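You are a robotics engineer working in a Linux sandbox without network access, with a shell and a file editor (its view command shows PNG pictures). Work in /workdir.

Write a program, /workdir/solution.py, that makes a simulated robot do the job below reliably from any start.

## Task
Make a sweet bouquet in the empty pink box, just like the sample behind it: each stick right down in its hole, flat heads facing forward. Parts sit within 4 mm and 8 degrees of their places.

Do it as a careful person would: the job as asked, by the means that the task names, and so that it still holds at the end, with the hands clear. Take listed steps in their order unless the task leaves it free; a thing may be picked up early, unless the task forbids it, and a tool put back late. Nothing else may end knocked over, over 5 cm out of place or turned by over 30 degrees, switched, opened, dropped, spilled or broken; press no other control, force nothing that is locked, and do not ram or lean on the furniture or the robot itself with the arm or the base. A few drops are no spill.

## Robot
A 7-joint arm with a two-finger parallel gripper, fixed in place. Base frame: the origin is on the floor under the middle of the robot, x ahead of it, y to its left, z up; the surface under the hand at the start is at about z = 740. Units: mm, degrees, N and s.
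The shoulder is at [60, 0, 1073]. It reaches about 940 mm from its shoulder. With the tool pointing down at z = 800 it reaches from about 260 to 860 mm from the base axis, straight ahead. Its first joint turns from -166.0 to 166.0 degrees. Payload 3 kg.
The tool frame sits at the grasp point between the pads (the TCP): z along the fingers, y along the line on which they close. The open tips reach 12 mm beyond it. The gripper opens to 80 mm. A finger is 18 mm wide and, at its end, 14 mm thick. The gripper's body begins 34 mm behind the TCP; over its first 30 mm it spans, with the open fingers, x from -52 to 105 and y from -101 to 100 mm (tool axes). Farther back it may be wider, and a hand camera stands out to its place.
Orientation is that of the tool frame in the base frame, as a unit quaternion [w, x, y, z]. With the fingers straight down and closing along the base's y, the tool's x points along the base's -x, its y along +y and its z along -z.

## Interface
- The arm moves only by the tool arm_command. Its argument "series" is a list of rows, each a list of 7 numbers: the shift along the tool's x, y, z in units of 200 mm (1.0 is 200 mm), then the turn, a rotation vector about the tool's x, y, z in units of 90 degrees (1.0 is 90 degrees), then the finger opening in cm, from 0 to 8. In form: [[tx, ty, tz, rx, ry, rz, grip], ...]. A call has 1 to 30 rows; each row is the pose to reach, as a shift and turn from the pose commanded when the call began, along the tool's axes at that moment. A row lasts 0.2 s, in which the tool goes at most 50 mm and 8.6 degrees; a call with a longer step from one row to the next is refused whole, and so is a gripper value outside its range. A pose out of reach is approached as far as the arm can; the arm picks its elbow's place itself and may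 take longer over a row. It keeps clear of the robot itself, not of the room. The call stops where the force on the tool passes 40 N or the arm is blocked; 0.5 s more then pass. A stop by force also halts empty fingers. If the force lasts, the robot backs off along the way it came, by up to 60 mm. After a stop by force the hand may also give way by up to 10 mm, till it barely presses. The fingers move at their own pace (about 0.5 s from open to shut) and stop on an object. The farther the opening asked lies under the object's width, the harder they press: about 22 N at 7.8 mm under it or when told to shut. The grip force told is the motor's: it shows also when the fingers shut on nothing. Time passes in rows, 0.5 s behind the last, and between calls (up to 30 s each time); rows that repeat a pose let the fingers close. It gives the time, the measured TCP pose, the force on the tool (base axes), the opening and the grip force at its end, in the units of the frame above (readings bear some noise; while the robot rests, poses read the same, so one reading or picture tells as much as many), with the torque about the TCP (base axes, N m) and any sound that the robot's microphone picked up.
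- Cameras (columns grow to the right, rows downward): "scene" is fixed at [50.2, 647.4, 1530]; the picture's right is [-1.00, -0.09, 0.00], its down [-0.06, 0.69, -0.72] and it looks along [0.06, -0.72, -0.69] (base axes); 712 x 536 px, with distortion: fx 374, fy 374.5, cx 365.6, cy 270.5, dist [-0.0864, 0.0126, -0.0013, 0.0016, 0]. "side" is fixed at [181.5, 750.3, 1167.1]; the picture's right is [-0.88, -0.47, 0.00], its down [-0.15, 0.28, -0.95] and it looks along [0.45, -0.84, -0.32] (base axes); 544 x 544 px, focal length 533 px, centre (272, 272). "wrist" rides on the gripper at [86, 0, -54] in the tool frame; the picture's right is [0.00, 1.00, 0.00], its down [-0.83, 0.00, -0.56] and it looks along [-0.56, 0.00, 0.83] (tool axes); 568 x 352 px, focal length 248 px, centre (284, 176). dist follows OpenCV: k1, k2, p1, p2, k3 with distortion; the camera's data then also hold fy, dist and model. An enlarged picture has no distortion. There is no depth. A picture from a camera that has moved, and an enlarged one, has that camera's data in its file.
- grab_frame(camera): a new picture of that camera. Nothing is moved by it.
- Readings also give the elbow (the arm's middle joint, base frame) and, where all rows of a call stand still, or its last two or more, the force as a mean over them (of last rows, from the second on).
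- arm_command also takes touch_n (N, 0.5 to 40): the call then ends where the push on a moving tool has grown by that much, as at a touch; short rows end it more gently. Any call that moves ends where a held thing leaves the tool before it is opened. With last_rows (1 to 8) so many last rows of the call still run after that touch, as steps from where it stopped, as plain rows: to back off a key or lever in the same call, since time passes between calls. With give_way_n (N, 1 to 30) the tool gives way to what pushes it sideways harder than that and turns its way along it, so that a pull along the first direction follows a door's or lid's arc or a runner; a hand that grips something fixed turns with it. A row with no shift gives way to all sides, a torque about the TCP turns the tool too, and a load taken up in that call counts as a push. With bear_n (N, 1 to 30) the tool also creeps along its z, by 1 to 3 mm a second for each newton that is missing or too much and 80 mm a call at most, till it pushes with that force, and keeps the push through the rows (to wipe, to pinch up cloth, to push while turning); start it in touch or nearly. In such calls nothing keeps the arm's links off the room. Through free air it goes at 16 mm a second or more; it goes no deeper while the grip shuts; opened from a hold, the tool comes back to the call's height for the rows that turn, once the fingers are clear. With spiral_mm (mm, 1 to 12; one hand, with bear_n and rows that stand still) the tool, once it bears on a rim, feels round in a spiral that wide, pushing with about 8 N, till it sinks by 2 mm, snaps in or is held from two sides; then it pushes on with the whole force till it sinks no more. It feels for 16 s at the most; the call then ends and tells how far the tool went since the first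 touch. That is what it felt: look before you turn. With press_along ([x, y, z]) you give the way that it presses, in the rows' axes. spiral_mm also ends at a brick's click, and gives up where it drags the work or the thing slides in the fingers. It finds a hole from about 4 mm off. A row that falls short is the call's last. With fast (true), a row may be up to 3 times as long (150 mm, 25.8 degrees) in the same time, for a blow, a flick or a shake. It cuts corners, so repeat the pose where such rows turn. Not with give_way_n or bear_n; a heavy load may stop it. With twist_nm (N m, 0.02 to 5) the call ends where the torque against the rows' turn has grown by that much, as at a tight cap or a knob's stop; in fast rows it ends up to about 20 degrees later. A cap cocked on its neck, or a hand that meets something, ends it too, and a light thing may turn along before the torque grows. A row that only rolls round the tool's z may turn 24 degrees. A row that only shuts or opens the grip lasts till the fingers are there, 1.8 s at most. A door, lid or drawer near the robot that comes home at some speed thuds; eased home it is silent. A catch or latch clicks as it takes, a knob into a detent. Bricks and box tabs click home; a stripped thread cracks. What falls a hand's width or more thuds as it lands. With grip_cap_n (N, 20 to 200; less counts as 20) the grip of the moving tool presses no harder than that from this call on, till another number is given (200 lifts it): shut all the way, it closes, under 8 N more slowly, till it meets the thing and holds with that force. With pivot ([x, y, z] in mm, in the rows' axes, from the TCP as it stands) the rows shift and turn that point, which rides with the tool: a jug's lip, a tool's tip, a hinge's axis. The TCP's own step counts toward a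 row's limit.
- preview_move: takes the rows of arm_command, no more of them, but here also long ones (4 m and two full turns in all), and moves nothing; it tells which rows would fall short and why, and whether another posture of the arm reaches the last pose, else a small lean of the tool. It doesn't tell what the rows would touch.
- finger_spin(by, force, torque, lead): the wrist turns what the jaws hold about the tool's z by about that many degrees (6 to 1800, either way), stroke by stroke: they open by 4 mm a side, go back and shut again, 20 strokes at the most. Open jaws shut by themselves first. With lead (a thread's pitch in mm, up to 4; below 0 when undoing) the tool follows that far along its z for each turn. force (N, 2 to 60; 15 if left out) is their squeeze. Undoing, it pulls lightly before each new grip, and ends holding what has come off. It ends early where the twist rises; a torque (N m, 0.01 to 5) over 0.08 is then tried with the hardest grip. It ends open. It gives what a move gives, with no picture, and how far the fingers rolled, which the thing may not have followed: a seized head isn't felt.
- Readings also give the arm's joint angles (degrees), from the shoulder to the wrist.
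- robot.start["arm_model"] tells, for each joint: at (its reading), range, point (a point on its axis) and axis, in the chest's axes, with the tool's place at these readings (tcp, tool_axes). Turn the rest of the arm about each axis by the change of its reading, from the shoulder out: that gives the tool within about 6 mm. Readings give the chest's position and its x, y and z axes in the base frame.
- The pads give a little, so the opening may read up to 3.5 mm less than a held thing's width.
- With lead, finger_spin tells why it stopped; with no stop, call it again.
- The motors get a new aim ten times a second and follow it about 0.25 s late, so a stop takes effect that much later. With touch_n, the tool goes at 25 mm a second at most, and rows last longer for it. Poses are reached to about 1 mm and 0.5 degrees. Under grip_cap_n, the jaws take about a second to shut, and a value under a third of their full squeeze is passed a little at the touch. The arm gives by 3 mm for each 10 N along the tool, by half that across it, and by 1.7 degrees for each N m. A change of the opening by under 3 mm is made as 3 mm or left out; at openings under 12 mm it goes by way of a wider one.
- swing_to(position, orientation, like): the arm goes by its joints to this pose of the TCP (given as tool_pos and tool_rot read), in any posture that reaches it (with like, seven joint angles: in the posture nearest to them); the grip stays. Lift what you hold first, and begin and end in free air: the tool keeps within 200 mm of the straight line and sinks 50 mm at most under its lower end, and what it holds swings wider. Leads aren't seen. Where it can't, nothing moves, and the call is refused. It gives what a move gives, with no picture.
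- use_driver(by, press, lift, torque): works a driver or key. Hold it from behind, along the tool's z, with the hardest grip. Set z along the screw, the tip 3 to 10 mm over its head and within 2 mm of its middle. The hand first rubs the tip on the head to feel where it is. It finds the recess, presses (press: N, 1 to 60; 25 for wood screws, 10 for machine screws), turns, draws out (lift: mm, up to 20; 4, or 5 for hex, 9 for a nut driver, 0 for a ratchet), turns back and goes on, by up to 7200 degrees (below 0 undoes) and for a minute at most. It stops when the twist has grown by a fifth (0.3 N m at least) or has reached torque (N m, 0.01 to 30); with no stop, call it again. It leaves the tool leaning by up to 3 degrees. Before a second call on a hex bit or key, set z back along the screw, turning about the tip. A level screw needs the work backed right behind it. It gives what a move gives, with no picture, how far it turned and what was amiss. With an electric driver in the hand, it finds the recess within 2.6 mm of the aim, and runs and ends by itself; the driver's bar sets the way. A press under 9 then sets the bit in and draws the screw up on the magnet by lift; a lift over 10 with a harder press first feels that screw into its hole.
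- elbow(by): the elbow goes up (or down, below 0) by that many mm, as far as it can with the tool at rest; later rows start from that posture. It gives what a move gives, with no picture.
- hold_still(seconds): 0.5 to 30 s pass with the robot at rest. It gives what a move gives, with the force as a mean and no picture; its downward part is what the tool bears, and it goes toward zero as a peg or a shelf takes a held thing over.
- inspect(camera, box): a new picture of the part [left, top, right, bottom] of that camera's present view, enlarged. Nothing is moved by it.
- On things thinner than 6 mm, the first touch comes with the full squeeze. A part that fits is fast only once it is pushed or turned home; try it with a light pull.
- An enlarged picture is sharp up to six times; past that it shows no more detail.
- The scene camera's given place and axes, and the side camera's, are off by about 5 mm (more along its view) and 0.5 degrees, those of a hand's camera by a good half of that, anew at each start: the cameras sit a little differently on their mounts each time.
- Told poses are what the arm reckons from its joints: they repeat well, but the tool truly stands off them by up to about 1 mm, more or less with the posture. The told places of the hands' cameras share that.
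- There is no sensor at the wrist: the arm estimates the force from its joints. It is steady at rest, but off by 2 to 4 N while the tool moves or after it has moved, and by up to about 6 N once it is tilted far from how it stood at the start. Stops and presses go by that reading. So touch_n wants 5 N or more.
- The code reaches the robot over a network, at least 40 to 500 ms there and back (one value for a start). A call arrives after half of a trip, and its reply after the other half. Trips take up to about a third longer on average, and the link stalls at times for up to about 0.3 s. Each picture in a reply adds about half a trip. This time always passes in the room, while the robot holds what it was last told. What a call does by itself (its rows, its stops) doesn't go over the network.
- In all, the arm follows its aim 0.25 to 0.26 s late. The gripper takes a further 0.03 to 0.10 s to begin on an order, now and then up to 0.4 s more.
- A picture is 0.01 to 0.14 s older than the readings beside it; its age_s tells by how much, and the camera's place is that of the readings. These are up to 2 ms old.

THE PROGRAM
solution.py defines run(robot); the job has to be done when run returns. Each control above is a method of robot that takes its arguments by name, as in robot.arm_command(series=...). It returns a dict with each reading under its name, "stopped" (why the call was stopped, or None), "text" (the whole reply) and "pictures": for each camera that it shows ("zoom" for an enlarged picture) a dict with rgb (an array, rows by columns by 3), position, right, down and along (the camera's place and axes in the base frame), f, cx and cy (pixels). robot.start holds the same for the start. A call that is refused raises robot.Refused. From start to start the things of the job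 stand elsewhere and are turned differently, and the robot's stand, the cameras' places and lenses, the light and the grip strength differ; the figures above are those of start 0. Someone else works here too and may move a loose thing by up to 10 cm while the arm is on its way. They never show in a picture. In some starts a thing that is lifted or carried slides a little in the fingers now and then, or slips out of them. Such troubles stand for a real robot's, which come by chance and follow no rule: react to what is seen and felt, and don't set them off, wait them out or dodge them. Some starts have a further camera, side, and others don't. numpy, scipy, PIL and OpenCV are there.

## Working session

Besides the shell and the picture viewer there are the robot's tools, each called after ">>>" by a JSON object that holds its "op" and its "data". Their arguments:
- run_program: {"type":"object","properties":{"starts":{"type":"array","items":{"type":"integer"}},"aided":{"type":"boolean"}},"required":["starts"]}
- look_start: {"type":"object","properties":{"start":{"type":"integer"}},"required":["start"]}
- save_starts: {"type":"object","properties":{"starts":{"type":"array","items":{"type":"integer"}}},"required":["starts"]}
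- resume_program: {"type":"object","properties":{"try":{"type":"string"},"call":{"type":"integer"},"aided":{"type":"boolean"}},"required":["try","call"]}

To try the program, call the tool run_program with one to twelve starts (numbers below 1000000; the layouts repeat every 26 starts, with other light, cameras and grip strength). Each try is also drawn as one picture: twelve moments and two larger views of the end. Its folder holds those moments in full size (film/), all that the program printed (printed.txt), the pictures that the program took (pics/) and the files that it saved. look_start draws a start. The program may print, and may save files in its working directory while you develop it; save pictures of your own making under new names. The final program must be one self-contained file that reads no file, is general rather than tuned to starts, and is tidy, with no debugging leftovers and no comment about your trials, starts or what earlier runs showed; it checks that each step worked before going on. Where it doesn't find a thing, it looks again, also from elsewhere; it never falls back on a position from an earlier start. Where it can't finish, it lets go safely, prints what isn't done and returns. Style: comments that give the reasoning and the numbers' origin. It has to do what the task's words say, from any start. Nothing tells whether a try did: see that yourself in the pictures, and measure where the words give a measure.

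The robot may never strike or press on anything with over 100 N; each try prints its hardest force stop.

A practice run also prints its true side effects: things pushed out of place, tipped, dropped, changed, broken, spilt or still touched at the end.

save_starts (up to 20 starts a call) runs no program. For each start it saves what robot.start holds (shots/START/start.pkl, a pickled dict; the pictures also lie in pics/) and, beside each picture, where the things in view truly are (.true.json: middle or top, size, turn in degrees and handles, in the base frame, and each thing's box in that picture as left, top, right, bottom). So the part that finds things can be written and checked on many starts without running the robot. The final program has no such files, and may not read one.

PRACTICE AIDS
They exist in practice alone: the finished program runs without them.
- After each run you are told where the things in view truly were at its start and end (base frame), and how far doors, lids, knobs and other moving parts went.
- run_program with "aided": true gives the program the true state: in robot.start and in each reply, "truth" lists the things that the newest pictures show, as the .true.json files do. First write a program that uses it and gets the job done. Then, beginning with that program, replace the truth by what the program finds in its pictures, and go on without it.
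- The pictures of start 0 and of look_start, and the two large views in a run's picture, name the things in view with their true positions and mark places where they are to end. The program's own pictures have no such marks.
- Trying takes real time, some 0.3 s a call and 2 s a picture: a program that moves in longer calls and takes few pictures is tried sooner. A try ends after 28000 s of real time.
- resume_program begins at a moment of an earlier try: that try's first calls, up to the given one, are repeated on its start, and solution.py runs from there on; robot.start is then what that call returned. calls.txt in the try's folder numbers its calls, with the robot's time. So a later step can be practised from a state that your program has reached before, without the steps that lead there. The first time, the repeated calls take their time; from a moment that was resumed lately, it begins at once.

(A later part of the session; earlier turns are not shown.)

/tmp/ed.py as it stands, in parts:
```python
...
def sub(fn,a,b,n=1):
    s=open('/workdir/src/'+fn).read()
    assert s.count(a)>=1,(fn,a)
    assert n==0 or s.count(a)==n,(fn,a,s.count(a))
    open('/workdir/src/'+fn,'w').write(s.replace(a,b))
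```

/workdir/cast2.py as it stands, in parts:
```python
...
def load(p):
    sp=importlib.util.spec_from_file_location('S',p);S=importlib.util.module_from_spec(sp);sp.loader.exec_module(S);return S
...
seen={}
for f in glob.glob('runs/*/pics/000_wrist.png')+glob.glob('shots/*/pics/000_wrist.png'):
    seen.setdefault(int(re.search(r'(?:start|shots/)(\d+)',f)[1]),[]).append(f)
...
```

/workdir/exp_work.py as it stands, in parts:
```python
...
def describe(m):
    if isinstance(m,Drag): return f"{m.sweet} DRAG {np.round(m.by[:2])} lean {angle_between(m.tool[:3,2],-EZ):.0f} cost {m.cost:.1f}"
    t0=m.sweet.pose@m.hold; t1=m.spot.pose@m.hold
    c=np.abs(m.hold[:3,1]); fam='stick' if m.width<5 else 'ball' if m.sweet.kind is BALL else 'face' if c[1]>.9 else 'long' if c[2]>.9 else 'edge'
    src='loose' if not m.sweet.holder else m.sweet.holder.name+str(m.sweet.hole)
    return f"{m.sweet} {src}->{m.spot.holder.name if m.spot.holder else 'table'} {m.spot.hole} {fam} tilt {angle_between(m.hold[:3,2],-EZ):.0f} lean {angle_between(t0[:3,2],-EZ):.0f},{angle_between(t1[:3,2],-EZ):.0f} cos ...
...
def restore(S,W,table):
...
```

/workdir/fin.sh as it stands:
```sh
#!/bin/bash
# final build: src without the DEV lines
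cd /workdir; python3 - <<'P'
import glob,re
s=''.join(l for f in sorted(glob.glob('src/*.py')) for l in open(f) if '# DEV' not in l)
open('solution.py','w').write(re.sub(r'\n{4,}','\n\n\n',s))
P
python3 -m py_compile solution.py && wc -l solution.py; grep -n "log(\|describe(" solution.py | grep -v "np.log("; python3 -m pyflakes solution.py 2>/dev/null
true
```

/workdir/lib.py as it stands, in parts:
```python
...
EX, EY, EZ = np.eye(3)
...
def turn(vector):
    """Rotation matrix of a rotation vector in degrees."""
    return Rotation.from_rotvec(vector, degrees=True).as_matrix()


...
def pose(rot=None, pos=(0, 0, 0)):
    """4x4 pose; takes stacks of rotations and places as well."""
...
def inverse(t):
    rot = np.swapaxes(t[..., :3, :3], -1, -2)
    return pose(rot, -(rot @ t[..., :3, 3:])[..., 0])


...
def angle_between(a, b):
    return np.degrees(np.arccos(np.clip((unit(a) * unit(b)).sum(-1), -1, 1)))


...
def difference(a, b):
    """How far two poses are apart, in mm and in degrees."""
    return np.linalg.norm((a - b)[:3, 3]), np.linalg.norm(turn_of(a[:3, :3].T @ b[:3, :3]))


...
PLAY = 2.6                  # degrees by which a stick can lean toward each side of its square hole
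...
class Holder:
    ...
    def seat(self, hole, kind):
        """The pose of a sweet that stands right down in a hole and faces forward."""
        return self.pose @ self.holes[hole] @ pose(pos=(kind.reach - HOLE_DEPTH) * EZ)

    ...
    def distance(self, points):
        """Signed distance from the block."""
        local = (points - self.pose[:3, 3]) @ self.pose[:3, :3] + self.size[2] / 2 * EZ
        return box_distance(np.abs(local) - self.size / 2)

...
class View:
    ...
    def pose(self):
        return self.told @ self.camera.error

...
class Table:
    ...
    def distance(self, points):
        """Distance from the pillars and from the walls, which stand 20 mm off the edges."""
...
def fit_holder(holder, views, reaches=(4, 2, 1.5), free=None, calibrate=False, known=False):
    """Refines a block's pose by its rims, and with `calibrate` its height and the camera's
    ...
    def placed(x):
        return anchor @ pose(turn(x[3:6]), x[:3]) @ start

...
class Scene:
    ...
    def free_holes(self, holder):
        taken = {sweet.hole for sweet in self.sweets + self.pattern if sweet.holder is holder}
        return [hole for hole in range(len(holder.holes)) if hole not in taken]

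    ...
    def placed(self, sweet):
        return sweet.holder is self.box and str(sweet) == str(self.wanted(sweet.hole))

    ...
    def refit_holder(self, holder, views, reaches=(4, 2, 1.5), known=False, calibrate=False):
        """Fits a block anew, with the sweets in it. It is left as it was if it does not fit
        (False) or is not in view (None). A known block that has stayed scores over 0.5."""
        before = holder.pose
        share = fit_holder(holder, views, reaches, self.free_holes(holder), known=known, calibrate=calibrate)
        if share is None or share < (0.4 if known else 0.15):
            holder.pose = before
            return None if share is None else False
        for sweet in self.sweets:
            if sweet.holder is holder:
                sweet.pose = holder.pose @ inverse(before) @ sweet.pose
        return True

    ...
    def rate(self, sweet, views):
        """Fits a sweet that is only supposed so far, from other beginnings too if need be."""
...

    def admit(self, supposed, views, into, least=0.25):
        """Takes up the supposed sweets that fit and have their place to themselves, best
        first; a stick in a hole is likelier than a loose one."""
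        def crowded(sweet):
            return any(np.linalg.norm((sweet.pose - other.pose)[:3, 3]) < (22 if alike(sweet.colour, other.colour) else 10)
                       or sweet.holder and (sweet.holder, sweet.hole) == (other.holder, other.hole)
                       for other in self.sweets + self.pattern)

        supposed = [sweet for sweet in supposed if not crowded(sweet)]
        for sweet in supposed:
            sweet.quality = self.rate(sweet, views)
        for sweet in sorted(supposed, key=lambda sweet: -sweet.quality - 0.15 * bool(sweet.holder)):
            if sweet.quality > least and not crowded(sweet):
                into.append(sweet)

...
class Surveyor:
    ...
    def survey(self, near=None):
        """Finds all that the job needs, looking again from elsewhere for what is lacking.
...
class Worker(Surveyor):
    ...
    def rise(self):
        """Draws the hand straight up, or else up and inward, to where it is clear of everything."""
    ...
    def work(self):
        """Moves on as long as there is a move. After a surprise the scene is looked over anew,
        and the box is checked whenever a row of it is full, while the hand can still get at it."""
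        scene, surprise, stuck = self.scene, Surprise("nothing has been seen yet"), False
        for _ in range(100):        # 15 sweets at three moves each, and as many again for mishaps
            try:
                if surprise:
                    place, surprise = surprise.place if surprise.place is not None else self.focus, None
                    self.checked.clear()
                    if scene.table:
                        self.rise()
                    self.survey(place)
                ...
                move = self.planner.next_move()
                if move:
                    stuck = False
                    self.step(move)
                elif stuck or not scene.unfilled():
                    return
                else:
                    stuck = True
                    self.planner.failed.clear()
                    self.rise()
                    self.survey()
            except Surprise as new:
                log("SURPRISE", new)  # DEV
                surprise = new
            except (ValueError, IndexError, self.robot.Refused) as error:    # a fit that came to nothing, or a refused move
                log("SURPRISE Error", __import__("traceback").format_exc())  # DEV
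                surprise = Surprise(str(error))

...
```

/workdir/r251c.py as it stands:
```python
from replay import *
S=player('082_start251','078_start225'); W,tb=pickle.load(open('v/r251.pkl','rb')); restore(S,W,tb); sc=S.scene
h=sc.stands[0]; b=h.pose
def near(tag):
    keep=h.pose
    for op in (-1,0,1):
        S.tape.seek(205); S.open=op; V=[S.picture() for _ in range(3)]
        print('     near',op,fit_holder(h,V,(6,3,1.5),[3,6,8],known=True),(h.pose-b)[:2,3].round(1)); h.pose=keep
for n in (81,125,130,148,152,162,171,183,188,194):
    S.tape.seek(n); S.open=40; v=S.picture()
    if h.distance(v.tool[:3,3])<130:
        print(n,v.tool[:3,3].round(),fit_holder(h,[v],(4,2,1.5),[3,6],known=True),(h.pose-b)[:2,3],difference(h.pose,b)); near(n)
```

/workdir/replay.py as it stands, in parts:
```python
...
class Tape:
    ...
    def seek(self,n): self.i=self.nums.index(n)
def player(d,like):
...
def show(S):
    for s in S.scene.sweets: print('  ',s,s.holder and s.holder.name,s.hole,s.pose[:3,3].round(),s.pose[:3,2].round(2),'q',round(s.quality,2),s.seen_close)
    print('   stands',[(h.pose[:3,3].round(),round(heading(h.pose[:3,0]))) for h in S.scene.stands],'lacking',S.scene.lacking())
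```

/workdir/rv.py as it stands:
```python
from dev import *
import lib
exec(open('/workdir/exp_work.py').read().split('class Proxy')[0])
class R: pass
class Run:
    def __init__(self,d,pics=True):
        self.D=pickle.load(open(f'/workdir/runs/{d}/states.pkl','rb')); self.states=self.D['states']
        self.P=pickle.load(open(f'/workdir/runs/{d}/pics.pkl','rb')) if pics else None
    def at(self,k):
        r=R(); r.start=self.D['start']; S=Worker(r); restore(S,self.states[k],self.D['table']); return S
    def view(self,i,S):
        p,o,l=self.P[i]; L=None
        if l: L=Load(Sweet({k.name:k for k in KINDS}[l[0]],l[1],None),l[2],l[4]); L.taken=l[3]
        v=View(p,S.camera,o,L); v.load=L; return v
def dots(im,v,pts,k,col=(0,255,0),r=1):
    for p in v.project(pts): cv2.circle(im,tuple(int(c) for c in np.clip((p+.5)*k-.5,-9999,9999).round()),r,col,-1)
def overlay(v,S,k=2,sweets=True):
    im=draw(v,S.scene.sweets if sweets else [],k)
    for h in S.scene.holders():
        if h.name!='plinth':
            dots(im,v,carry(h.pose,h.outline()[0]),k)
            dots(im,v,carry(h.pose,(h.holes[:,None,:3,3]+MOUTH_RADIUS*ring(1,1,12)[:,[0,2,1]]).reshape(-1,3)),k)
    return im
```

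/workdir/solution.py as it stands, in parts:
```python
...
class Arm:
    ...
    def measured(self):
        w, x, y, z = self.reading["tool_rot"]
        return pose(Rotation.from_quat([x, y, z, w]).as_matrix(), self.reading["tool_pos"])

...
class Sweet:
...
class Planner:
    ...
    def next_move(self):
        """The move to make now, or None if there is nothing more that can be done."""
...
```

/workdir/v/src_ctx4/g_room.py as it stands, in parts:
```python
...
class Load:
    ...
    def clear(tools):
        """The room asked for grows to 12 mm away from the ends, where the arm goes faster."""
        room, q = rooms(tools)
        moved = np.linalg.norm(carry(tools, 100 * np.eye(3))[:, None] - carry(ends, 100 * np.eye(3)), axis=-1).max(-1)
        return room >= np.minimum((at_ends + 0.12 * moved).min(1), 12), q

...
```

```bash
cd /workdir && cp -r src v/src_before_251fix && python3 - <<'E'
from ed import sub
sub('h_scene.py','''        """Fits a block anew, with the sweets in it. It is left as it was if it does not fit
        (False) or is not in view (None). A known block that has stayed scores over 0.5."""
        before = holder.pose
        share = fit_holder(holder, views, reaches, self.free_holes(holder), known=known, calibrate=calibrate)
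        if share is None or share < (0.4 if known else 0.15):
            holder.pose = before
            return None if share is None else False
''','''        """Fits a block anew, with the sweets in it. It is left as it was if it does not fit
        (False) or is not in view (None). A known block that has stayed scores over 0.5; but where
        little of it shows, a wide reach may catch on another rim, so narrower ones are tried too."""
        before = holder.pose
        share = fit_holder(holder, views, reaches, self.free_holes(holder), known=known, calibrate=calibrate)
        if share is None or share < (0.4 if known else 0.15):
            holder.pose = before
            if share is None:
                return None
            return bool(known and len(reaches) > 2 and self.refit_holder(holder, views, (2, 1.5), known))
''')
sub('h_scene.py','''    def admit(self, supposed, views, into, least=0.25):''','''    def lodge(self, sweet):
        """A sweet that was taken for loose stands in a free hole if its stick runs down that hole."""
        for holder in (self.box, *self.stands):
            for hole in self.free_holes(holder):
                off = inverse(holder.seat(hole, sweet.kind)) @ sweet.pose
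                if not sweet.holder and np.linalg.norm(off[:3, 3]) < 10 and angle_between(off[:3, 2], EZ) < 3 * PLAY:
                    sweet.holder, sweet.hole = holder, hole

    def admit(self, supposed, views, into, least=0.25):''')
sub('h_scene.py','''            sweet.quality = self.rate(sweet, views)
''','''            sweet.quality = self.rate(sweet, views)
            self.lodge(sweet)
''')
sub('j_work.py','''                    self.planner.failed.clear()
                    self.rise()
                    self.survey()
''','''                    self.planner.failed.clear()
                    self.rise()
                    scene.sweets = [sweet for sweet in scene.sweets if scene.placed(sweet)]
                    self.survey()
''')
sub('j_work.py','''        and the box is checked whenever a row of it is full, while the hand can still get at it."""''','''        and the box is checked whenever a row of it is full, while the hand can still get at it.
        If there is no move, some sweet may have been misread, so they are all sought afresh."""''')
E
grep -n "^PLAY" src/*.py; time python3 r251b.py 2>&1 | tail -20; sed -i 's/fit_holder(h,V,(6,3,1.5),\[3,6,8\],known=True)/sc.refit_holder(h,V,(6,3,1.5),known=True)/' r251c.py; python3 r251c.py; head -20 dev.py lib.py
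```

```text
src/c_things.py:12:PLAY = 2.6                  # degrees by which a stick can lean toward each side of its square hole
   pink bow stand 4 [355. 635. 793.] [0. 0. 1.] q 0.75 False
   stands [(array([732., 263., 777.]), 135), (array([355., 634., 777.]), 134)] lacking []
   gold star stand 2 [724. 355. 887.] [ 0. -0.  1.] q 0.74 False
   blue swirl stand 5 [679. 314. 847.] [-0. -0.  1.] q 0.71 False
   orange toffee stand 0 [826. 252. 887.] [-0. -0.  1.] q 0.65 False
   pink swirl stand 3 [785. 212. 847.] [0. 0. 1.] q 0.63 False
   blue swirl None None [527. 593. 747.] [ 0.7 -0.7 -0. ] q 0.73 True
   red ball box 1 [504. 327. 818.] [-0.2 -0.2  1. ] q 0.0 False
   green ball box 3 [551. 401. 821.] [0. 0. 1.] q 0.0 False
   red ball box 5 [596. 472. 818.] [0.1 0.2 1. ] q 0.0 False
   yellow ball box 2 [527. 362. 820.] [-0.1 -0.1  1. ] q 0.0 False
   yellow ball None None [444. 324. 754.] [ 0.6 -0.8  0.2] q 0.66 True
   purple ball stand 7 [310. 591. 811.] [-0. -0.  1.] q 0.95 False
   orange toffee stand 0 [448. 622. 887.] [-0. -0.  1.] q 0.79 False
   pink bow stand 4 [355. 635. 793.] [0. 0. 1.] q 0.75 False
   pink swirl stand 5 [304. 686. 847.] [ 0. -0.  1.] q 0.86 True
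   gold star stand 1 [400. 674. 887.] [ 0. -0.  1.] q 0.67 True
   orange toffee stand 2 [349. 727. 887.] [-0. -0.  1.] q 0.84 True
   stands [(array([732., 263., 777.]), 135), (array([355., 634., 777.]), 134)] lacking []
273
81 [363. 540. 877.] 0.9354838709677419 [0.4 0.1] (np.float64(0.4401990663823558), np.float64(0.0012759731343192657))
     near -1 True [0.6 0.7]
     near 0 True [0.6 0.7]
     near 1 True [0.6 0.7]
130 [250. 628. 873.] 0.8636363636363636 [0.7 0.1] (np.float64(0.727029834166715), np.float64(0.05954970353745291))
     near -1 True [0.5 0.7]
     near 0 True [0.5 0.7]
     near 1 True [0.5 0.7]
==> dev.py <==
import glob,pickle,sys,time
src=''.join(open(f).read() for f in sorted(glob.glob('/workdir/src/*.py')))
import os
if not os.environ.get('DEV_NOBUILD'): open('/workdir/lib.py','w').write(src)
from lib import *
import lib
np.set_printoptions(precision=1,suppress=True,linewidth=170)
def mont(ims,n,fn='v/a.png',scale=1):
    ims=list(ims); h=max(i.shape[0] for i in ims); w=max(i.shape[1] for i in ims)
    ims=[np.pad(i,((0,h-i.shape[0]),(0,w-i.shape[1]),(0,0))) for i in ims]
    while len(ims)%n: ims.append(np.zeros_like(ims[0]))
    m=np.vstack([np.hstack(ims[i:i+n]) for i in range(0,len(ims),n)])[:,:,::-1]
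    if scale!=1: m=cv2.resize(m,None,fx=scale,fy=scale,interpolation=cv2.INTER_AREA)
    cv2.imwrite(fn,m)
PAL=dict(wood=(90,70,40),dark=(40,20,20),white=(220,220,220),gold=(200,150,0),yellow=(255,255,0),red=(255,0,0),pink=(255,130,200),purple=(140,0,220),blue=(0,80,255),green=(0,200,0),orange=(255,120,0))
def labels(v):
    im=np.zeros_like(v.rgb)
    for k,c in PAL.items(): im[v.mask(k)>0]=c
    im[v.hidden>0]=im[v.hidden>0]//2+np.array([0,60,60],np.uint8)
    return im

==> lib.py <==
"""Makes a sweet bouquet in the empty box, just like the sample behind it.

The wrist camera finds the table, the box, the stands and the sweets, and reads from the sample
which sweet belongs in which hole; the box's holes also serve to calibrate that camera. A planner
then chooses one move at a time: a sweet goes straight into the box where a clear grip allows it,
and else by way of a stand or the open table. Each move is checked by eye and by touch. Whatever
is not as expected sends the camera round again, and the plan is made anew from what it sees.

Lengths are in mm, angles in degrees and forces in N. Poses are 4x4 matrices, in the base frame
unless it is said otherwise.
"""
import functools
import itertools
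from collections import Counter

import cv2
import numpy as np
from scipy import ndimage
from scipy.optimize import least_squares
from scipy.spatial import cKDTree
real	1m30.077s
user	1m29.747s
sys	0m0.426s
```

```bash
cd /workdir && cat > fp.py <<'E'
from rv import *
rng=np.random.default_rng(1); C=Counter()
for d in ('078_start225','078_start5067','078_start5116','078_start5008'):
    r=Run(d); t0=time.time()
    for k in range(len(r.states)-1):
        S=r.at(k); sc=S.scene
        for i in range(r.states[k]['pics'],min(r.states[k+1]['pics'],r.states[k]['pics']+3)):
            v=r.view(i,S)
            for h in (sc.box,*sc.stands):
                if h.distance(v.tool[:3,3]*(1,1,0)+h.pose[2,3]*EZ)>20 or angle_between(v.eye-h.pose[:3,3],EZ)>70: continue
                b=h.pose
                for n in range(5):
                    p=b@pose(turn(rng.uniform(-10,10)*(n%2)*EZ),rng.choice([rng.uniform(3,15),rng.uniform(15,100)])*turn(rng.uniform(0,360)*EZ)@EX)
                    res=[]
                    for R_ in ((4,2,1.5),(2,1.5)):
                        h.pose=p; s=fit_holder(h,[v],R_,sc.free_holes(h),known=True)
                        res.append('none' if s is None else 'no' if s<.4 else 'right' if difference(h.pose,b)[0]<2 else 'WRONG')
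                    C[h.name,res[0],res[1] if res[0]=='no' else '']+=1
                h.pose=b
    print(d,time.time()-t0)
for k in sorted(C): print(k,C[k])
E
timeout 500 python3 fp.py
```

```text
078_start225 8.688458919525146
078_start5067 15.432434558868408
078_start5116 9.486620664596558
078_start5008 11.39354133605957
('box', 'WRONG', '') 7
('box', 'no', 'WRONG') 1
('box', 'no', 'no') 392
('box', 'no', 'none') 5
('box', 'none', '') 37
('box', 'right', '') 163
('stand', 'WRONG', '') 11
('stand', 'no', 'WRONG') 1
('stand', 'no', 'no') 339
('stand', 'no', 'none') 10
('stand', 'none', '') 94
('stand', 'right', '') 110
```

```bash
cd /workdir && cat > r251d.py <<'E'
from replay import *
S=player('082_start251','078_start225'); W,tb=pickle.load(open('v/r251b.pkl','rb')); restore(S,W,tb); sc=S.scene
sc.sweets=[Sweet(p.kind,p.colour,sc.box.seat(p.hole,p.kind),sc.box,p.hole) for p in sc.pattern if p.hole!=13]
S.tape.seek(641); S.open=30; S.survey(); show(S)
S.arm.reading=Run('078_start225',False).states[-1]['reading']; S.arm.aim=S.arm.measured()
print(describe(S.planner.next_move()))
E
time python3 r251d.py | tail -8; ./fin.sh; cp solution.py v/final_083.py; diff v/final_079.py solution.py
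```

```text
   orange toffee box 11 [466. 384. 895.] [-0.1 -0.1  1. ] q 0.0 False
   pink swirl box 8 [544. 438. 856.] [0.1 0.1 1. ] q 0.0 False
   pink bow box 0 [577. 384. 802.] [-0.  0.  1.] q 0.0 False
   pink swirl box 7 [507. 393. 855.] [-0.1 -0.1  1. ] q 0.0 False
   purple ball stand 7 [309. 591. 812.] [-0. -0.  1.] q 0.96 False
   orange toffee stand 2 [348. 726. 888.] [ 0. -0.  1.] q 0.76 False
   stands [(array([729., 262., 777.]), 134), (array([355., 634., 777.]), 134)] lacking []
orange toffee stand2->box 13 face tilt 0 lean 2,9 cost 0.0
2860 solution.py
493:# Colours are told by two log ratios, a = log(red / green) and b = log(green / blue), taken
1435c1435,1436
<         (False) or is not in view (None). A known block that has stayed scores over 0.5."""
---
>         (False) or is not in view (None). A known block that has stayed scores over 0.5; but where
>         little of it shows, a wide reach may catch on another rim, so narrower ones are tried too."""
1440c1441,1443
<             return None if share is None else False
---
>             if share is None:
>                 return None
>             return bool(known and len(reaches) > 2 and self.refit_holder(holder, views, (2, 1.5), known))
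1535a1539,1546
>     def lodge(self, sweet):
>         """A sweet that was taken for loose stands in a free hole if its stick runs down that hole."""
>         for holder in (self.box, *self.stands):
>             for hole in self.free_holes(holder):
>                 off = inverse(holder.seat(hole, sweet.kind)) @ sweet.pose
>                 if not sweet.holder and np.linalg.norm(off[:3, 3]) < 10 and angle_between(off[:3, 2], EZ) < 3 * PLAY:
>                     sweet.holder, sweet.hole = holder, hole
> 
1546a1558
>             self.lodge(sweet)
2782c2794,2795
<         and the box is checked whenever a row of it is full, while the hand can still get at it."""
---
>         and the box is checked whenever a row of it is full, while the hand can still get at it.
>         If there is no move, some sweet may have been misread, so they are all sought afresh."""
2804a2818
>                     scene.sweets = [sweet for sweet in scene.sweets if scene.placed(sweet)]
real	0m13.013s
user	0m13.096s
sys	0m0.261s
```

>>> {"op": "run_program", "data": {"starts": [252,253,254,255,256,257]}}

```text
start 252: the program ran to its end; ended at 1141 s after 534 calls; force stops 0; side effects: none; picture: runs/083_start252/film.png
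truly, at the start (base frame, mm): bouquet box middle [626.0, -42.0, 762.0], turned 141.0 degrees; ball lollipop middle [532.0, 304.0, 785.0], turned -80.0 degrees; ball lollipop middle [557.0, 158.0, 785.0], turned -80.0 degrees; swirl lollipop middle [592.0, 314.0, 806.0], turned -80.0 degrees; bow pick middle [606.0, 242.0, 774.0], turned -80.0 degrees; swirl lollipop middle [620.0, 169.0, 806.0], turned -80.0 degrees; toffee pick middle [653.0, 324.0, 831.0], turned -80.0 degrees; star pick middle [665.0, 251.0, 828.0], turned -80.0 degrees; toffee pick middle [678.0, 179.0, 831.0], turned -80.0 degrees; ball lollipop middle [554.0, -205.0, 785.0], turned -91.0 degrees; ball lollipop middle [374.0, -312.0, 758.0], turned 17.0 degrees; ball lollipop middle [507.0, -388.0, 753.0], turned -169.0 degrees; swirl lollipop middle [617.0, -206.0, 806.0], turned -91.0 degrees; swirl lollipop middle [615.0, -354.0, 806.0], turned -91.0 degrees; star pick middle [677.0, -208.0, 828.0], turned -91.0 degrees; toffee pick middle [681.0, -403.0, 783.0], turned -148.0 degrees
truly, at the end (base frame, mm): bouquet box middle [626.0, -42.0, 762.0], turned 142.0 degrees; ball lollipop middle [668.0, -55.0, 793.0], turned -128.0 degrees; ball lollipop middle [574.0, 19.0, 792.0], turned -94.0 degrees; swirl lollipop middle [598.0, -40.0, 815.0], turned 142.0 degrees; bow pick middle [656.0, -4.0, 783.0], turned -38.0 degrees; swirl lollipop middle [562.0, -14.0, 813.0], turned -39.0 degrees; toffee pick middle [635.0, -110.0, 839.0], turned 141.0 degrees; star pick middle [525.0, -22.0, 833.0], turned 141.0 degrees; toffee pick middle [594.0, -77.0, 840.0], turned 142.0 degrees; ball lollipop middle [636.0, -29.0, 794.0], turned 5.0 degrees; ball lollipop middle [698.0, -79.0,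 792.0], turned 86.0 degrees; ball lollipop middle [605.0, -4.0, 793.0], turned 160.0 degrees; swirl lollipop middle [670.0, -97.0, 813.0], turned -39.0 degrees; swirl lollipop middle [636.0, -69.0, 815.0], turned 141.0 degrees; star pick middle [669.0, -137.0, 833.0], turned 141.0 degrees; toffee pick middle [559.0, -48.0, 839.0], turned 142.0 degrees
The bouquet is made: 15 sweets stand as in the sample.

start 253: the program ran to its end; ended at 1594 s after 692 calls; force stops 0; side effects: none; picture: runs/083_start253/film.png
truly, at the start (base frame, mm): bouquet box middle [650.0, -74.0, 762.0], turned 86.0 degrees; ball lollipop middle [538.0, 289.0, 785.0], turned -87.0 degrees; ball lollipop middle [546.0, 140.0, 785.0], turned -87.0 degrees; swirl lollipop middle [600.0, 290.0, 806.0], turned -87.0 degrees; bow pick middle [604.0, 217.0, 774.0], turned -87.0 degrees; swirl lollipop middle [657.0, 111.0, 782.0], turned 155.0 degrees; toffee pick middle [661.0, 293.0, 831.0], turned -87.0 degrees; star pick middle [664.0, 218.0, 828.0], turned -87.0 degrees; toffee pick middle [727.0, 162.0, 747.0], turned -3.0 degrees; ball lollipop middle [542.0, -258.0, 785.0], turned -90.0 degrees; ball lollipop middle [488.0, -308.0, 753.0], turned 148.0 degrees; ball lollipop middle [431.0, -406.0, 753.0], turned -121.0 degrees; swirl lollipop middle [604.0, -258.0, 806.0], turned -90.0 degrees; swirl lollipop middle [763.0, -334.0, 746.0], turned -22.0 degrees; star pick middle [665.0, -259.0, 828.0], turned -90.0 degrees; toffee pick middle [711.0, -440.0, 747.0], turned 129.0 degrees
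truly, at the end (base frame, mm): bouquet box middle [650.0, -74.0, 762.0], turned 86.0 degrees; ball lollipop middle [664.0, -115.0, 793.0], turned -178.0 degrees; ball lollipop middle [672.0, 4.0, 792.0], turned 77.0 degrees; swirl lollipop middle [636.0, -48.0, 815.0], turned -94.0 degrees; bow pick middle [698.0, -77.0, 783.0], turned -94.0 degrees; swirl lollipop middle [639.0, -5.0, 813.0], turned 86.0 degrees; toffee pick middle [600.0, -119.0, 839.0], turned 86.0 degrees; star pick middle [611.0, 22.0, 833.0], turned 86.0 degrees; toffee pick middle [605.0, -67.0, 840.0], turned -94.0 degrees; ball lollipop middle [668.0, -74.0, 794.0], turned -93.0 degrees; ball lollipop middle [659.0, -154.0, 792.0], turned 75.0 degrees; ball lollipop middle [670.0, -35.0, 793.0], turned -165.0 degrees; swirl lollipop middle [630.0, -140.0, 813.0], turned -94.0 degrees; swirl lollipop middle [635.0, -97.0, 815.0], turned -94.0 degrees; star pick middle [597.0, -162.0, 833.0], turned -94.0 degrees; toffee pick middle [608.0, -22.0, 839.0], turned 86.0 degrees
The bouquet is made: 15 sweets stand as in the sample.

start 254: the program ran to its end; ended at 1275 s after 537 calls; force stops 1, the hardest at 55 N; side effects: none; picture: runs/083_start254/film.png
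truly, at the start (base frame, mm): bouquet box middle [500.0, 413.0, 762.0], turned 119.0 degrees; ball lollipop middle [253.0, 640.0, 785.0], turned -38.0 degrees; ball lollipop middle [370.0, 549.0, 785.0], turned -38.0 degrees; swirl lollipop middle [292.0, 688.0, 806.0], turned -38.0 degrees; bow pick middle [350.0, 643.0, 774.0], turned -38.0 degrees; swirl lollipop middle [409.0, 598.0, 806.0], turned -38.0 degrees; toffee pick middle [330.0, 736.0, 831.0], turned -38.0 degrees; star pick middle [389.0, 690.0, 828.0], turned -38.0 degrees; toffee pick middle [506.0, 698.0, 747.0], turned 63.0 degrees; ball lollipop middle [635.0, 278.0, 785.0], turned -47.0 degrees; ball lollipop middle [795.0, 91.0, 753.0], turned -120.0 degrees; ball lollipop middle [736.0, 170.0, 785.0], turned -47.0 degrees; swirl lollipop middle [681.0, 321.0, 806.0], turned -47.0 degrees; swirl lollipop middle [782.0, 214.0, 806.0], turned -47.0 degrees; star pick middle [725.0, 361.0, 828.0], turned -47.0 degrees; toffee pick middle [825.0, 254.0, 831.0], turned -47.0 degrees
truly, at the end (base frame, mm): bouquet box middle [500.0, 414.0, 762.0], turned 119.0 degrees; ball lollipop middle [494.0, 456.0, 793.0], turned 96.0 degrees; ball lollipop middle [553.0, 353.0, 792.0], turned 96.0 degrees; swirl lollipop middle [498.0, 385.0, 815.0], turned -61.0 degrees; bow pick middle [541.0, 437.0, 783.0], turned -61.0 degrees; swirl lollipop middle [520.0, 347.0, 813.0], turned -60.0 degrees; toffee pick middle [458.0, 394.0, 840.0], turned -61.0 degrees; star pick middle [414.0, 471.0, 833.0], turned 120.0 degrees; toffee pick middle [435.0, 433.0, 839.0], turned -61.0 degrees; ball lollipop middle [514.0, 422.0, 794.0], turned 117.0 degrees; ball lollipop middle [475.0, 490.0, 792.0], turned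 -130.0 degrees; ball lollipop middle [534.0, 386.0, 793.0], turned -151.0 degrees; swirl lollipop middle [453.0, 465.0, 813.0], turned -61.0 degrees; swirl lollipop middle [474.0, 427.0, 815.0], turned -61.0 degrees; star pick middle [504.0, 310.0, 833.0], turned 120.0 degrees; toffee pick middle [483.0, 348.0, 839.0], turned 119.0 degrees
The bouquet is made: 15 sweets stand as in the sample.

start 255: the program ran to its end; ended at 1846 s after 757 calls; force stops 0; side effects: none; picture: runs/083_start255/film.png
truly, at the start (base frame, mm): bouquet box middle [444.0, 527.0, 762.0], turned -111.0 degrees; ball lollipop middle [113.0, 738.0, 785.0], turned -44.0 degrees; ball lollipop middle [219.0, 634.0, 785.0], turned -44.0 degrees; swirl lollipop middle [156.0, 780.0, 806.0], turned -44.0 degrees; bow pick middle [209.0, 730.0, 774.0], turned -44.0 degrees; swirl lollipop middle [262.0, 679.0, 806.0], turned -44.0 degrees; toffee pick middle [199.0, 824.0, 831.0], turned -44.0 degrees; star pick middle [252.0, 772.0, 828.0], turned -44.0 degrees; toffee pick middle [334.0, 717.0, 747.0], turned 156.0 degrees; ball lollipop middle [495.0, 342.0, 785.0], turned -45.0 degrees; ball lollipop middle [530.0, 247.0, 753.0], turned 32.0 degrees; ball lollipop middle [647.0, 167.0, 753.0], turned -101.0 degrees; swirl lollipop middle [507.0, 433.0, 746.0], turned -46.0 degrees; swirl lollipop middle [685.0, 279.0, 782.0], turned -3.0 degrees; star pick middle [583.0, 428.0, 828.0], turned -45.0 degrees; toffee pick middle [702.0, 520.0, 747.0], turned 51.0 degrees
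truly, at the end (base frame, mm): bouquet box middle [444.0, 527.0, 762.0], turned -111.0 degrees; ball lollipop middle [442.0, 570.0, 793.0], turned -10.0 degrees; ball lollipop middle [456.0, 607.0, 792.0], turned -129.0 degrees; swirl lollipop middle [467.0, 544.0, 815.0], turned -111.0 degrees; bow pick middle [399.0, 543.0, 783.0], turned 70.0 degrees; swirl lollipop middle [483.0, 585.0, 813.0], turned -111.0 degrees; toffee pick middle [505.0, 556.0, 839.0], turned -111.0 degrees; star pick middle [456.0, 424.0, 833.0], turned 70.0 degrees; toffee pick middle [471.0, 465.0, 839.0], turned 69.0 degrees; ball lollipop middle [429.0, 531.0, 794.0], turned -84.0 degrees; ball lollipop middle [402.0, 458.0, 792.0], turned 38.0 degrees; ball lollipop middle [414.0, 495.0, 793.0], turned -65.0 degrees; swirl lollipop middle [435.0, 458.0, 813.0], turned -110.0 degrees; swirl lollipop middle [451.0, 498.0, 815.0], turned 69.0 degrees; star pick middle [520.0, 597.0, 833.0], turned -111.0 degrees; toffee pick middle [486.0, 507.0, 840.0], turned 69.0 degrees
The bouquet is made: 15 sweets stand as in the sample.

start 256: the program ran to its end; ended at 1484 s after 597 calls; force stops 1, the hardest at 40 N; side effects: none; picture: runs/083_start256/film.png
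truly, at the start (base frame, mm): bouquet box middle [589.0, -137.0, 762.0], turned 165.0 degrees; ball lollipop middle [570.0, 238.0, 785.0], turned -98.0 degrees; ball lollipop middle [551.0, 91.0, 785.0], turned -98.0 degrees; swirl lollipop middle [631.0, 229.0, 806.0], turned -98.0 degrees; bow pick middle [622.0, 156.0, 774.0], turned -98.0 degrees; swirl lollipop middle [612.0, 83.0, 806.0], turned -98.0 degrees; toffee pick middle [692.0, 220.0, 831.0], turned -98.0 degrees; star pick middle [682.0, 147.0, 828.0], turned -98.0 degrees; toffee pick middle [671.0, 75.0, 831.0], turned -98.0 degrees; ball lollipop middle [544.0, -308.0, 785.0], turned -90.0 degrees; ball lollipop middle [499.0, -378.0, 753.0], turned 178.0 degrees; ball lollipop middle [495.0, -452.0, 753.0], turned 11.0 degrees; swirl lollipop middle [604.0, -308.0, 806.0], turned -90.0 degrees; swirl lollipop middle [604.0, -456.0, 806.0], turned -90.0 degrees; star pick middle [666.0, -309.0, 828.0], turned -90.0 degrees; toffee pick middle [696.0, -513.0, 747.0], turned 87.0 degrees
truly, at the end (base frame, mm): bouquet box middle [589.0, -137.0, 762.0], turned 165.0 degrees; ball lollipop middle [632.0, -133.0, 793.0], turned 8.0 degrees; ball lollipop middle [669.0, -142.0, 792.0], turned 19.0 degrees; swirl lollipop middle [561.0, -145.0, 815.0], turned -15.0 degrees; bow pick middle [600.0, -91.0, 783.0], turned -14.0 degrees; swirl lollipop middle [519.0, -135.0, 813.0], turned -15.0 degrees; toffee pick middle [573.0, -181.0, 840.0], turned -15.0 degrees; star pick middle [487.0, -159.0, 833.0], turned 165.0 degrees; toffee pick middle [624.0, -195.0, 839.0], turned -15.0 degrees; ball lollipop middle [591.0, -122.0, 794.0], turned -22.0 degrees; ball lollipop middle [517.0, -101.0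, 792.0], turned -123.0 degrees; ball lollipop middle [554.0, -112.0, 793.0], turned -151.0 degrees; swirl lollipop middle [650.0, -170.0, 813.0], turned 165.0 degrees; swirl lollipop middle [608.0, -159.0, 815.0], turned -15.0 degrees; star pick middle [666.0, -206.0, 833.0], turned -15.0 degrees; toffee pick middle [529.0, -170.0, 839.0], turned 165.0 degrees
The bouquet is made: 15 sweets stand as in the sample.

start 257: the program ran to its end; ended at 1987 s after 863 calls; force stops 0; side effects: none; picture: runs/083_start257/film.png
truly, at the start (base frame, mm): bouquet box middle [529.0, 431.0, 762.0], turned -36.0 degrees; ball lollipop middle [275.0, 639.0, 785.0], turned -44.0 degrees; ball lollipop middle [381.0, 536.0, 785.0], turned -44.0 degrees; swirl lollipop middle [317.0, 682.0, 806.0], turned -44.0 degrees; bow pick middle [371.0, 631.0, 774.0], turned -44.0 degrees; swirl lollipop middle [424.0, 581.0, 806.0], turned -44.0 degrees; toffee pick middle [360.0, 725.0, 831.0], turned -44.0 degrees; star pick middle [414.0, 674.0, 828.0], turned -44.0 degrees; toffee pick middle [465.0, 623.0, 831.0], turned -44.0 degrees; ball lollipop middle [629.0, 267.0, 785.0], turned -43.0 degrees; ball lollipop middle [683.0, 216.0, 785.0], turned -43.0 degrees; ball lollipop middle [750.0, 91.0, 753.0], turned 85.0 degrees; swirl lollipop middle [628.0, 361.0, 746.0], turned -45.0 degrees; swirl lollipop middle [806.0, 206.0, 800.0], turned -51.0 degrees; star pick middle [714.0, 356.0, 828.0], turned -43.0 degrees; toffee pick middle [789.0, 434.0, 747.0], turned -109.0 degrees
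truly, at the end (base frame, mm): bouquet box middle [517.0, 456.0, 762.0], turned -24.0 degrees; ball lollipop middle [473.0, 457.0, 793.0], turned 66.0 degrees; ball lollipop middle [583.0, 410.0, 792.0], turned -149.0 degrees; swirl lollipop middle [545.0, 460.0, 815.0], turned 156.0 degrees; bow pick middle [498.0, 412.0, 783.0], turned 156.0 degrees; swirl lollipop middle [462.0, 501.0, 813.0], turned -23.0 degrees; toffee pick middle [539.0, 497.0, 840.0], turned -24.0 degrees; star pick middle [452.0, 537.0, 833.0], turned -24.0 degrees; toffee pick middle [491.0, 519.0, 839.0], turned 156.0 degrees; ball lollipop middle [512.0, 442.0, 794.0], turned 164.0 degrees; ball lollipop middle [438.0, 474.0, 792.0], turned -115.0 degrees; ball lollipop middle [547.0, 426.0, 793.0], turned -25.0 degrees; swirl lollipop middle [585.0, 443.0, 813.0], turned -24.0 degrees; swirl lollipop middle [500.0, 478.0, 815.0], turned 155.0 degrees; star pick middle [620.0, 461.0, 833.0], turned -24.0 degrees; toffee pick middle [580.0, 479.0, 839.0], turned 156.0 degrees
The bouquet is made: 15 sweets stand as in the sample.
```

```bash
cd /workdir && md5sum solution.py v/final_083.py; tail -2 v/ends.txt; cat chk.py; cat stops.py; cat calls.py
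```

```text
e3a1380a4fa4650b8542990f619eb339  solution.py
e3a1380a4fa4650b8542990f619eb339  v/final_083.py
249|433 459 -173|b 471 480 793|b 353 465 792|s 411 441 815 7|w 427 506 783 7|s 368 435 813 7|t 487 419 839 7|r 347 401 833 7|t 435 412 840 7|b 430 475 794|b 509 485 792|b 391 470 793|s 502 452 813 -173|s 459 447 815 7|r 531 424 833 7|t 390 407 839 7
250|554 -103 149|b 597 -110 793|b 495 -48 792|s 566 -129 815 149|w 578 -61 783 -31|s 604 -152 813 -32|t 488 -118 839 -31|r 451 -95 833 149|t 527 -142 840 -31|b 561 -89 794|b 630 -130 792|b 528 -68 793|s 487 -81 813 -31|s 525 -104 815 149|r 608 -191 833 -31|t 571 -169 839 -31
"""chk.py : checks v/ends.txt (start | box x y yaw | kind x y z yaw ...), the true end places copied from the replies.
The box's pose is rounded (0.5 mm, 0.5 deg); 'refined' moves it, within that rounding, to where the 12 mirror-paired parts put it."""
import sys,numpy as np,importlib.util
from scipy.optimize import least_squares
sp=importlib.util.spec_from_file_location('S','/workdir/v/final_042.py');S=importlib.util.module_from_spec(sp);sp.loader.exec_module(S)
K=dict(b=S.BALL,s=S.SWIRL,w=S.BOW,t=S.TOFFEE,r=S.STAR); want='w'+'b'*5+'s'*4+'rtttr'
for l in open('/workdir/v/ends.txt'):
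    p=[x.split() for x in l.split('|')]
    if len(sys.argv)>1 and p[0][0] not in sys.argv[1:]: continue
    bx,by,yaw=map(float,p[1]); T=[(x[0],np.array(list(map(float,x[1:4]))),float(x[4]) if len(x)>4 else 0) for x in p[2:]]
    def errs(d):
        box=S.bouquet_box('b'); box.pose=S.pose(S.turn((yaw+d[2])*S.EZ),(bx+d[0],by+d[1],785)); E=[];Y=[];used=set()
        for h,k in enumerate(want):
            kind=K[k]; c=S.carry(box.seat(h,kind),(kind.half[2]-kind.reach)/2*S.EZ)
            i=min((i for i,t in enumerate(T) if t[0]==k),key=lambda i:np.linalg.norm(T[i][1]-c)); used.add(i)
            E.append((T[i][1]-c)@box.pose[:3,:3]); Y.append(0 if k=='b' else abs(S.wrap(T[i][2]-yaw,180)))
        return np.array(E),Y,used
    E,Y,used=errs((0,0,0)); N=np.linalg.norm(E,axis=1)
    pairs=[(1,5),(2,4),(6,9),(7,8),(10,14),(11,13)]
    def f(d):
        e=errs(d)[0]; return np.concatenate([e[a,:2]+e[b,:2] for a,b in pairs]+[[e[a,1]-e[b,1]] for a,b in pairs])
    d=least_squares(f,(0,0,0),bounds=(-.5,.5)).x; E2=errs(d)[0]; N2=np.linalg.norm(E2,axis=1)
    print(p[0][0],len(used),'parts; worst %.1f (hole %d) refined %.1f (hole %d) h12 %s, next %.1f; z %.1f..%.1f; turn %.0f'%(N.max(),N.argmax(),N2.max(),N2.argmax(),E2[12].round(1),sorted(N2)[-2],E[:,2].min(),E[:,2].max(),max(Y)),'OK' if N2.max()<=4 and max(Y)<=8 and len(used)==15 else 'CHECK')
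import sys,pickle,numpy as np
for d in sys.argv[1:]:
    D=pickle.load(open(f'/workdir/runs/{d}/states.pkl','rb')); marks=[s['calls'] for s in D['states']]
    for i,(n,k,r) in enumerate(D['calls']):
        st=r.get('stopped')
        if st and not k.get('touch_n') or st and '40' in st: print(d,'call',i,'step',sum(m<=i for m in marks)-1,st[:110],r['tool_pos'],r['contact_force'],k.get('touch_n'))
import sys,pickle,numpy as np
np.set_printoptions(suppress=True,precision=1,linewidth=200)
D=pickle.load(open(f'/workdir/runs/{sys.argv[1]}/states.pkl','rb'))
for i in range(int(sys.argv[2]),int(sys.argv[3])):
    n,k,r=D['calls'][i]
    s=np.array(k['series']) if 'series' in k else None
    print(i,n,'' if s is None else f"{len(s)} {s[-1,:3]*200} {s[-1,3:6]*90} g{s[-1,6]*10:.0f}",k.get('touch_n',''),r.get('tool_pos'),r.get('contact_force'),r.get('gripper_width'),r.get('grasp_force'),(r.get('stopped') or '')[:40],[a for a in r if a.startswith(('out of','sound'))])
```

```bash
cd /workdir && ls runs/083_start254 runs/083_start254/film; grep -v "arm_command$\|grab_frame$\|inspect$\|elbow$" runs/083_start254/calls.txt | head; cat fincheck.py
```

```text
runs/083_start254:
calls.txt
film
film.png
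pics
printed.txt
solution.py

runs/083_start254/film:
00_0s.png
01_38s.png
02_77s.png
03_142s.png
04_205s.png
05_294s.png
06_413s.png
07_591s.png
08_814s.png
09_962s.png
10_1126s.png
11_1275s.png
import glob,json,sys,numpy as np
from PIL import Image,ImageDraw
D=sorted(d for p in sys.argv[1:] for d in glob.glob(f'runs/{p}_start*'))
W,H=426,264; M=Image.new('RGB',(4*W,-(-len(D)//4)*H))
for i,d in enumerate(D):
    Z=sorted(glob.glob(d+'/pics/*_zoom.png')); im=Image.open(Z[-2]).convert('RGB').resize((W,H)); ImageDraw.Draw(im).text((4,4),d[-3:],fill=(255,255,255)); M.paste(im,(i%4*W,i//4*H))
    P=[(f,json.load(open(f))) for f in sorted(glob.glob(d+'/pics/*.json')) if 'wrist' in f or 'zoom' in f]
    high=[('wrist' in f and j['position'][2]>1120) for f,j in P]; low=[('wrist' in f and j['position'][2]<1000) for f,j in P]
    first=low.index(True); out=[]
    for k in range(first,len(P)-1):
        if high[k] and high[k+1] and not high[k-1]: out.append(P[k][0].split('/')[-1][:3])
    print(d,len(P),'looked round again at',out)
M.save('v/fin.png')
```

```bash
cd /workdir && cat >> v/ends.txt <<'E'
252|626 -42 142|b 668 -55 793|b 574 19 792|s 598 -40 815 142|w 656 -4 783 -38|s 562 -14 813 -39|t 635 -110 839 141|r 525 -22 833 141|t 594 -77 840 142|b 636 -29 794|b 698 -79 792|b 605 -4 793|s 670 -97 813 -39|s 636 -69 815 141|r 669 -137 833 141|t 559 -48 839 142
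253|650 -74 86|b 664 -115 793|b 672 4 792|s 636 -48 815 -94|w 698 -77 783 -94|s 639 -5 813 86|t 600 -119 839 86|r 611 22 833 86|t 605 -67 840 -94|b 668 -74 794|b 659 -154 792|b 670 -35 793|s 630 -140 813 -94|s 635 -97 815 -94|r 597 -162 833 -94|t 608 -22 839 86
254|500 414 119|b 494 456 793|b 553 353 792|s 498 385 815 -61|w 541 437 783 -61|s 520 347 813 -60|t 458 394 840 -61|r 414 471 833 120|t 435 433 839 -61|b 514 422 794|b 475 490 792|b 534 386 793|s 453 465 813 -61|s 474 427 815 -61|r 504 310 833 120|t 483 348 839 119
255|444 527 -111|b 442 570 793|b 456 607 792|s 467 544 815 -111|w 399 543 783 70|s 483 585 813 -111|t 505 556 839 -111|r 456 424 833 70|t 471 465 839 69|b 429 531 794|b 402 458 792|b 414 495 793|s 435 458 813 -110|s 451 498 815 69|r 520 597 833 -111|t 486 507 840 69
256|589 -137 165|b 632 -133 793|b 669 -142 792|s 561 -145 815 -15|w 600 -91 783 -14|s 519 -135 813 -15|t 573 -181 840 -15|r 487 -159 833 165|t 624 -195 839 -15|b 591 -122 794|b 517 -101 792|b 554 -112 793|s 650 -170 813 165|s 608 -159 815 -15|r 666 -206 833 -15|t 529 -170 839 165
257|517 456 -24|b 473 457 793|b 583 410 792|s 545 460 815 156|w 498 412 783 156|s 462 501 813 -23|t 539 497 840 -24|r 452 537 833 -24|t 491 519 839 156|b 512 442 794|b 438 474 792|b 547 426 793|s 585 443 813 -24|s 500 478 815 155|r 620 461 833 -24|t 580 479 839 156
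E
python3 chk.py 252 253 254 255 256 257; python3 fincheck.py 083; cat runs/083_start254/printed.txt
```

```text
252 15 parts; worst 3.7 (hole 12) refined 3.8 (hole 12) h12 [3.8 0.2 0. ], next 3.1; z -1.8..0.5; turn 1 OK
253 15 parts; worst 4.2 (hole 12) refined 3.5 (hole 12) h12 [ 3.3 -1.1  0. ], next 3.2; z -1.8..0.5; turn 0 OK
254 15 parts; worst 3.2 (hole 11) refined 3.7 (hole 12) h12 [ 3.6 -0.7  0. ], next 2.6; z -1.8..0.5; turn 1 OK
255 15 parts; worst 3.7 (hole 12) refined 3.9 (hole 12) h12 [ 3.9 -0.5  0. ], next 2.6; z -1.8..0.5; turn 1 OK
256 15 parts; worst 4.1 (hole 12) refined 3.9 (hole 12) h12 [ 3.8 -0.5  0. ], next 2.9; z -1.8..0.5; turn 1 OK
257 15 parts; worst 3.8 (hole 6) refined 3.8 (hole 12) h12 [ 3.7 -0.5  0. ], next 3.5; z -1.8..0.5; turn 1 OK
runs/083_start252 134 looked round again at ['497']
runs/083_start253 177 looked round again at []
runs/083_start254 138 looked round again at ['534']
runs/083_start255 196 looked round again at ['180', '501', '583']
runs/083_start256 150 looked round again at ['278', '524']
runs/083_start257 211 looked round again at ['529', '575', '641', '669']
The bouquet is made: 15 sweets stand as in the sample.
```

View /workdir/v/fin.png

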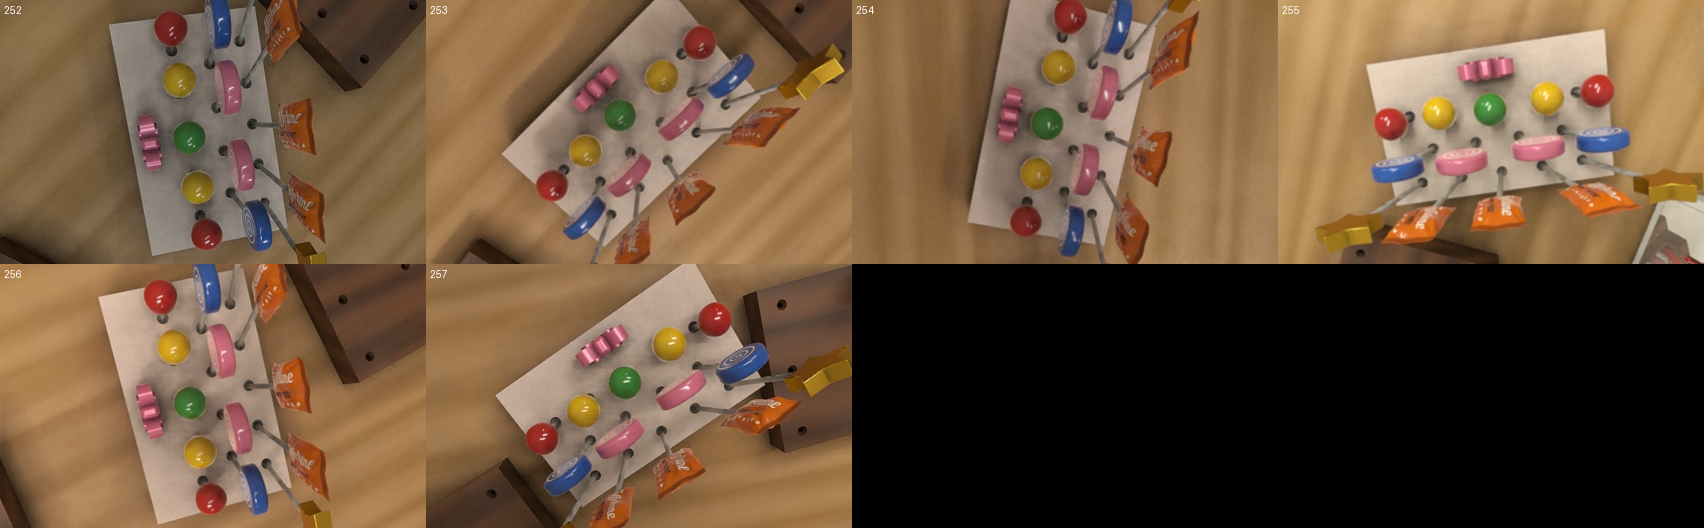

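```bash
cd /workdir && for d in 254 256 257; do echo $d; ls runs/083_start$d/pics/*.png | xargs -n1 basename | sed 's/_wrist.png//; s/_zoom.png/z/' | tr '\n' ' '; echo; done; cat tailpics.py
```

```text
254
000_scene.png 000_side.png 000 003 006 008 011 013 016 018 021 023 027 029 032 034 037 039 044 047 050 053z 058z 061z 065z 069z 071z 075z 079z 081z 084z 088 096 098 104 109 116 119 125 128 137 139 147 151 161 163 168 172 188z 190z 192 201 203 210 212 220 222 228 230z 232z 235z 239 248 251 257 262 269 271 278 282 290z 292z 294 304z 306z 309 317 319 325 330 339 341 346 349 360 367 369 376 379 385 387 394 397 406 408 413 418 425 427 432 434z 436z 438z 443 450 452 458 462 470 472 478 482 490 492 498 501 507 509 515 517z 520z 522z 526 534 536 538 541z 543z 546z 549 556 558 564 567 575 579 585 587z 589z 591z 
256
000_scene.png 000_side.png 000 003 006 008 011 013 016 019 022 026 028 031 034 038 043 048 051 054 057z 062z 066z 071z 075z 078z 081z 083z 086z 088z 090z 093z 097 104 106 113 116 125 127 134 141 150 154 160 164 178z 181z 184 192 194 201 203 213 216 223 226 240z 243z 245 253 255 261 263z 265z 268z 274 278 280 282 285z 287z 290z 292z 295z 301 309z 311z 316 326 329 336 340 346 348 355 358 369 376 378 383 386 392 394 401 404 414 425 427 432 435 442 444 450 452z 454z 456z 459 465 467 474 477 484 486 492 495 503 505 511 514 524 526 528 530z 532z 534z 536z 538z 542 555 563z 565z 569 577 583 588 596 598 604 607 614 616 621 623z 625z 628z 632 638 640 647 649z 651z 653z 
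257
000_scene.png 000_side.png 000 003 006 008 011 013 016 018 021 023 026 028 031 033 036 038 041 044 048z 050z 053z 055z 059z 061z 064z 066z 070z 074z 079z 081z 084z 086z 090 097 099 106 112 120 123 130 135 143z 145z 150 159 161 167 171 179 181 187 190 197 201 207 211 218 220 227 230 245z 248z 250 259 261 268 271 279 281 287 289z 291z 293z 297 303 305 310 313 324 333 335 341 344 356 364 366 373 376 384 386 393 397 411z 413z 415 421 425 432 434z 436z 438z 441 447 449 456 459 466 468 474 478 485 487 493 496 502 504 511 515 523 525 529 531 533 535z 538z 541 543 549 551 572 575 577 579 581z 585z 587z 589z 591z 594 605z 607z 609z 612 622 632 641 643 645 648 650 656 658z 660z 663z 666 669 671 673 675z 677z 679z 681 691 700 702 723 727 736z 739z 741z 744 750 752 757 760 767 769 776 782 790 796 800 807 809 816 819 825 827 833 836 843 845 851 854 864 866 872 874z 876z 878z 882 891 893 899 902 910 912 917 919z 921z 923z 
import glob,json,sys
from PIL import Image,ImageDraw
d='runs/'+sys.argv[1]; P=sorted(f for f in glob.glob(d+'/pics/*.png') if 'scene' not in f and 'side' not in f)[int(sys.argv[2]):int(sys.argv[3]) or None]
W,H=284,176; M=Image.new('RGB',(6*W,-(-len(P)//6)*H))
for i,f in enumerate(P):
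    im=Image.open(f).convert('RGB').resize((W,H)); ImageDraw.Draw(im).text((3,3),f.split("/")[-1][:-4],fill=(0,255,255)); M.paste(im,(i%6*W,i//6*H))
M.save('v/tail.png')
```

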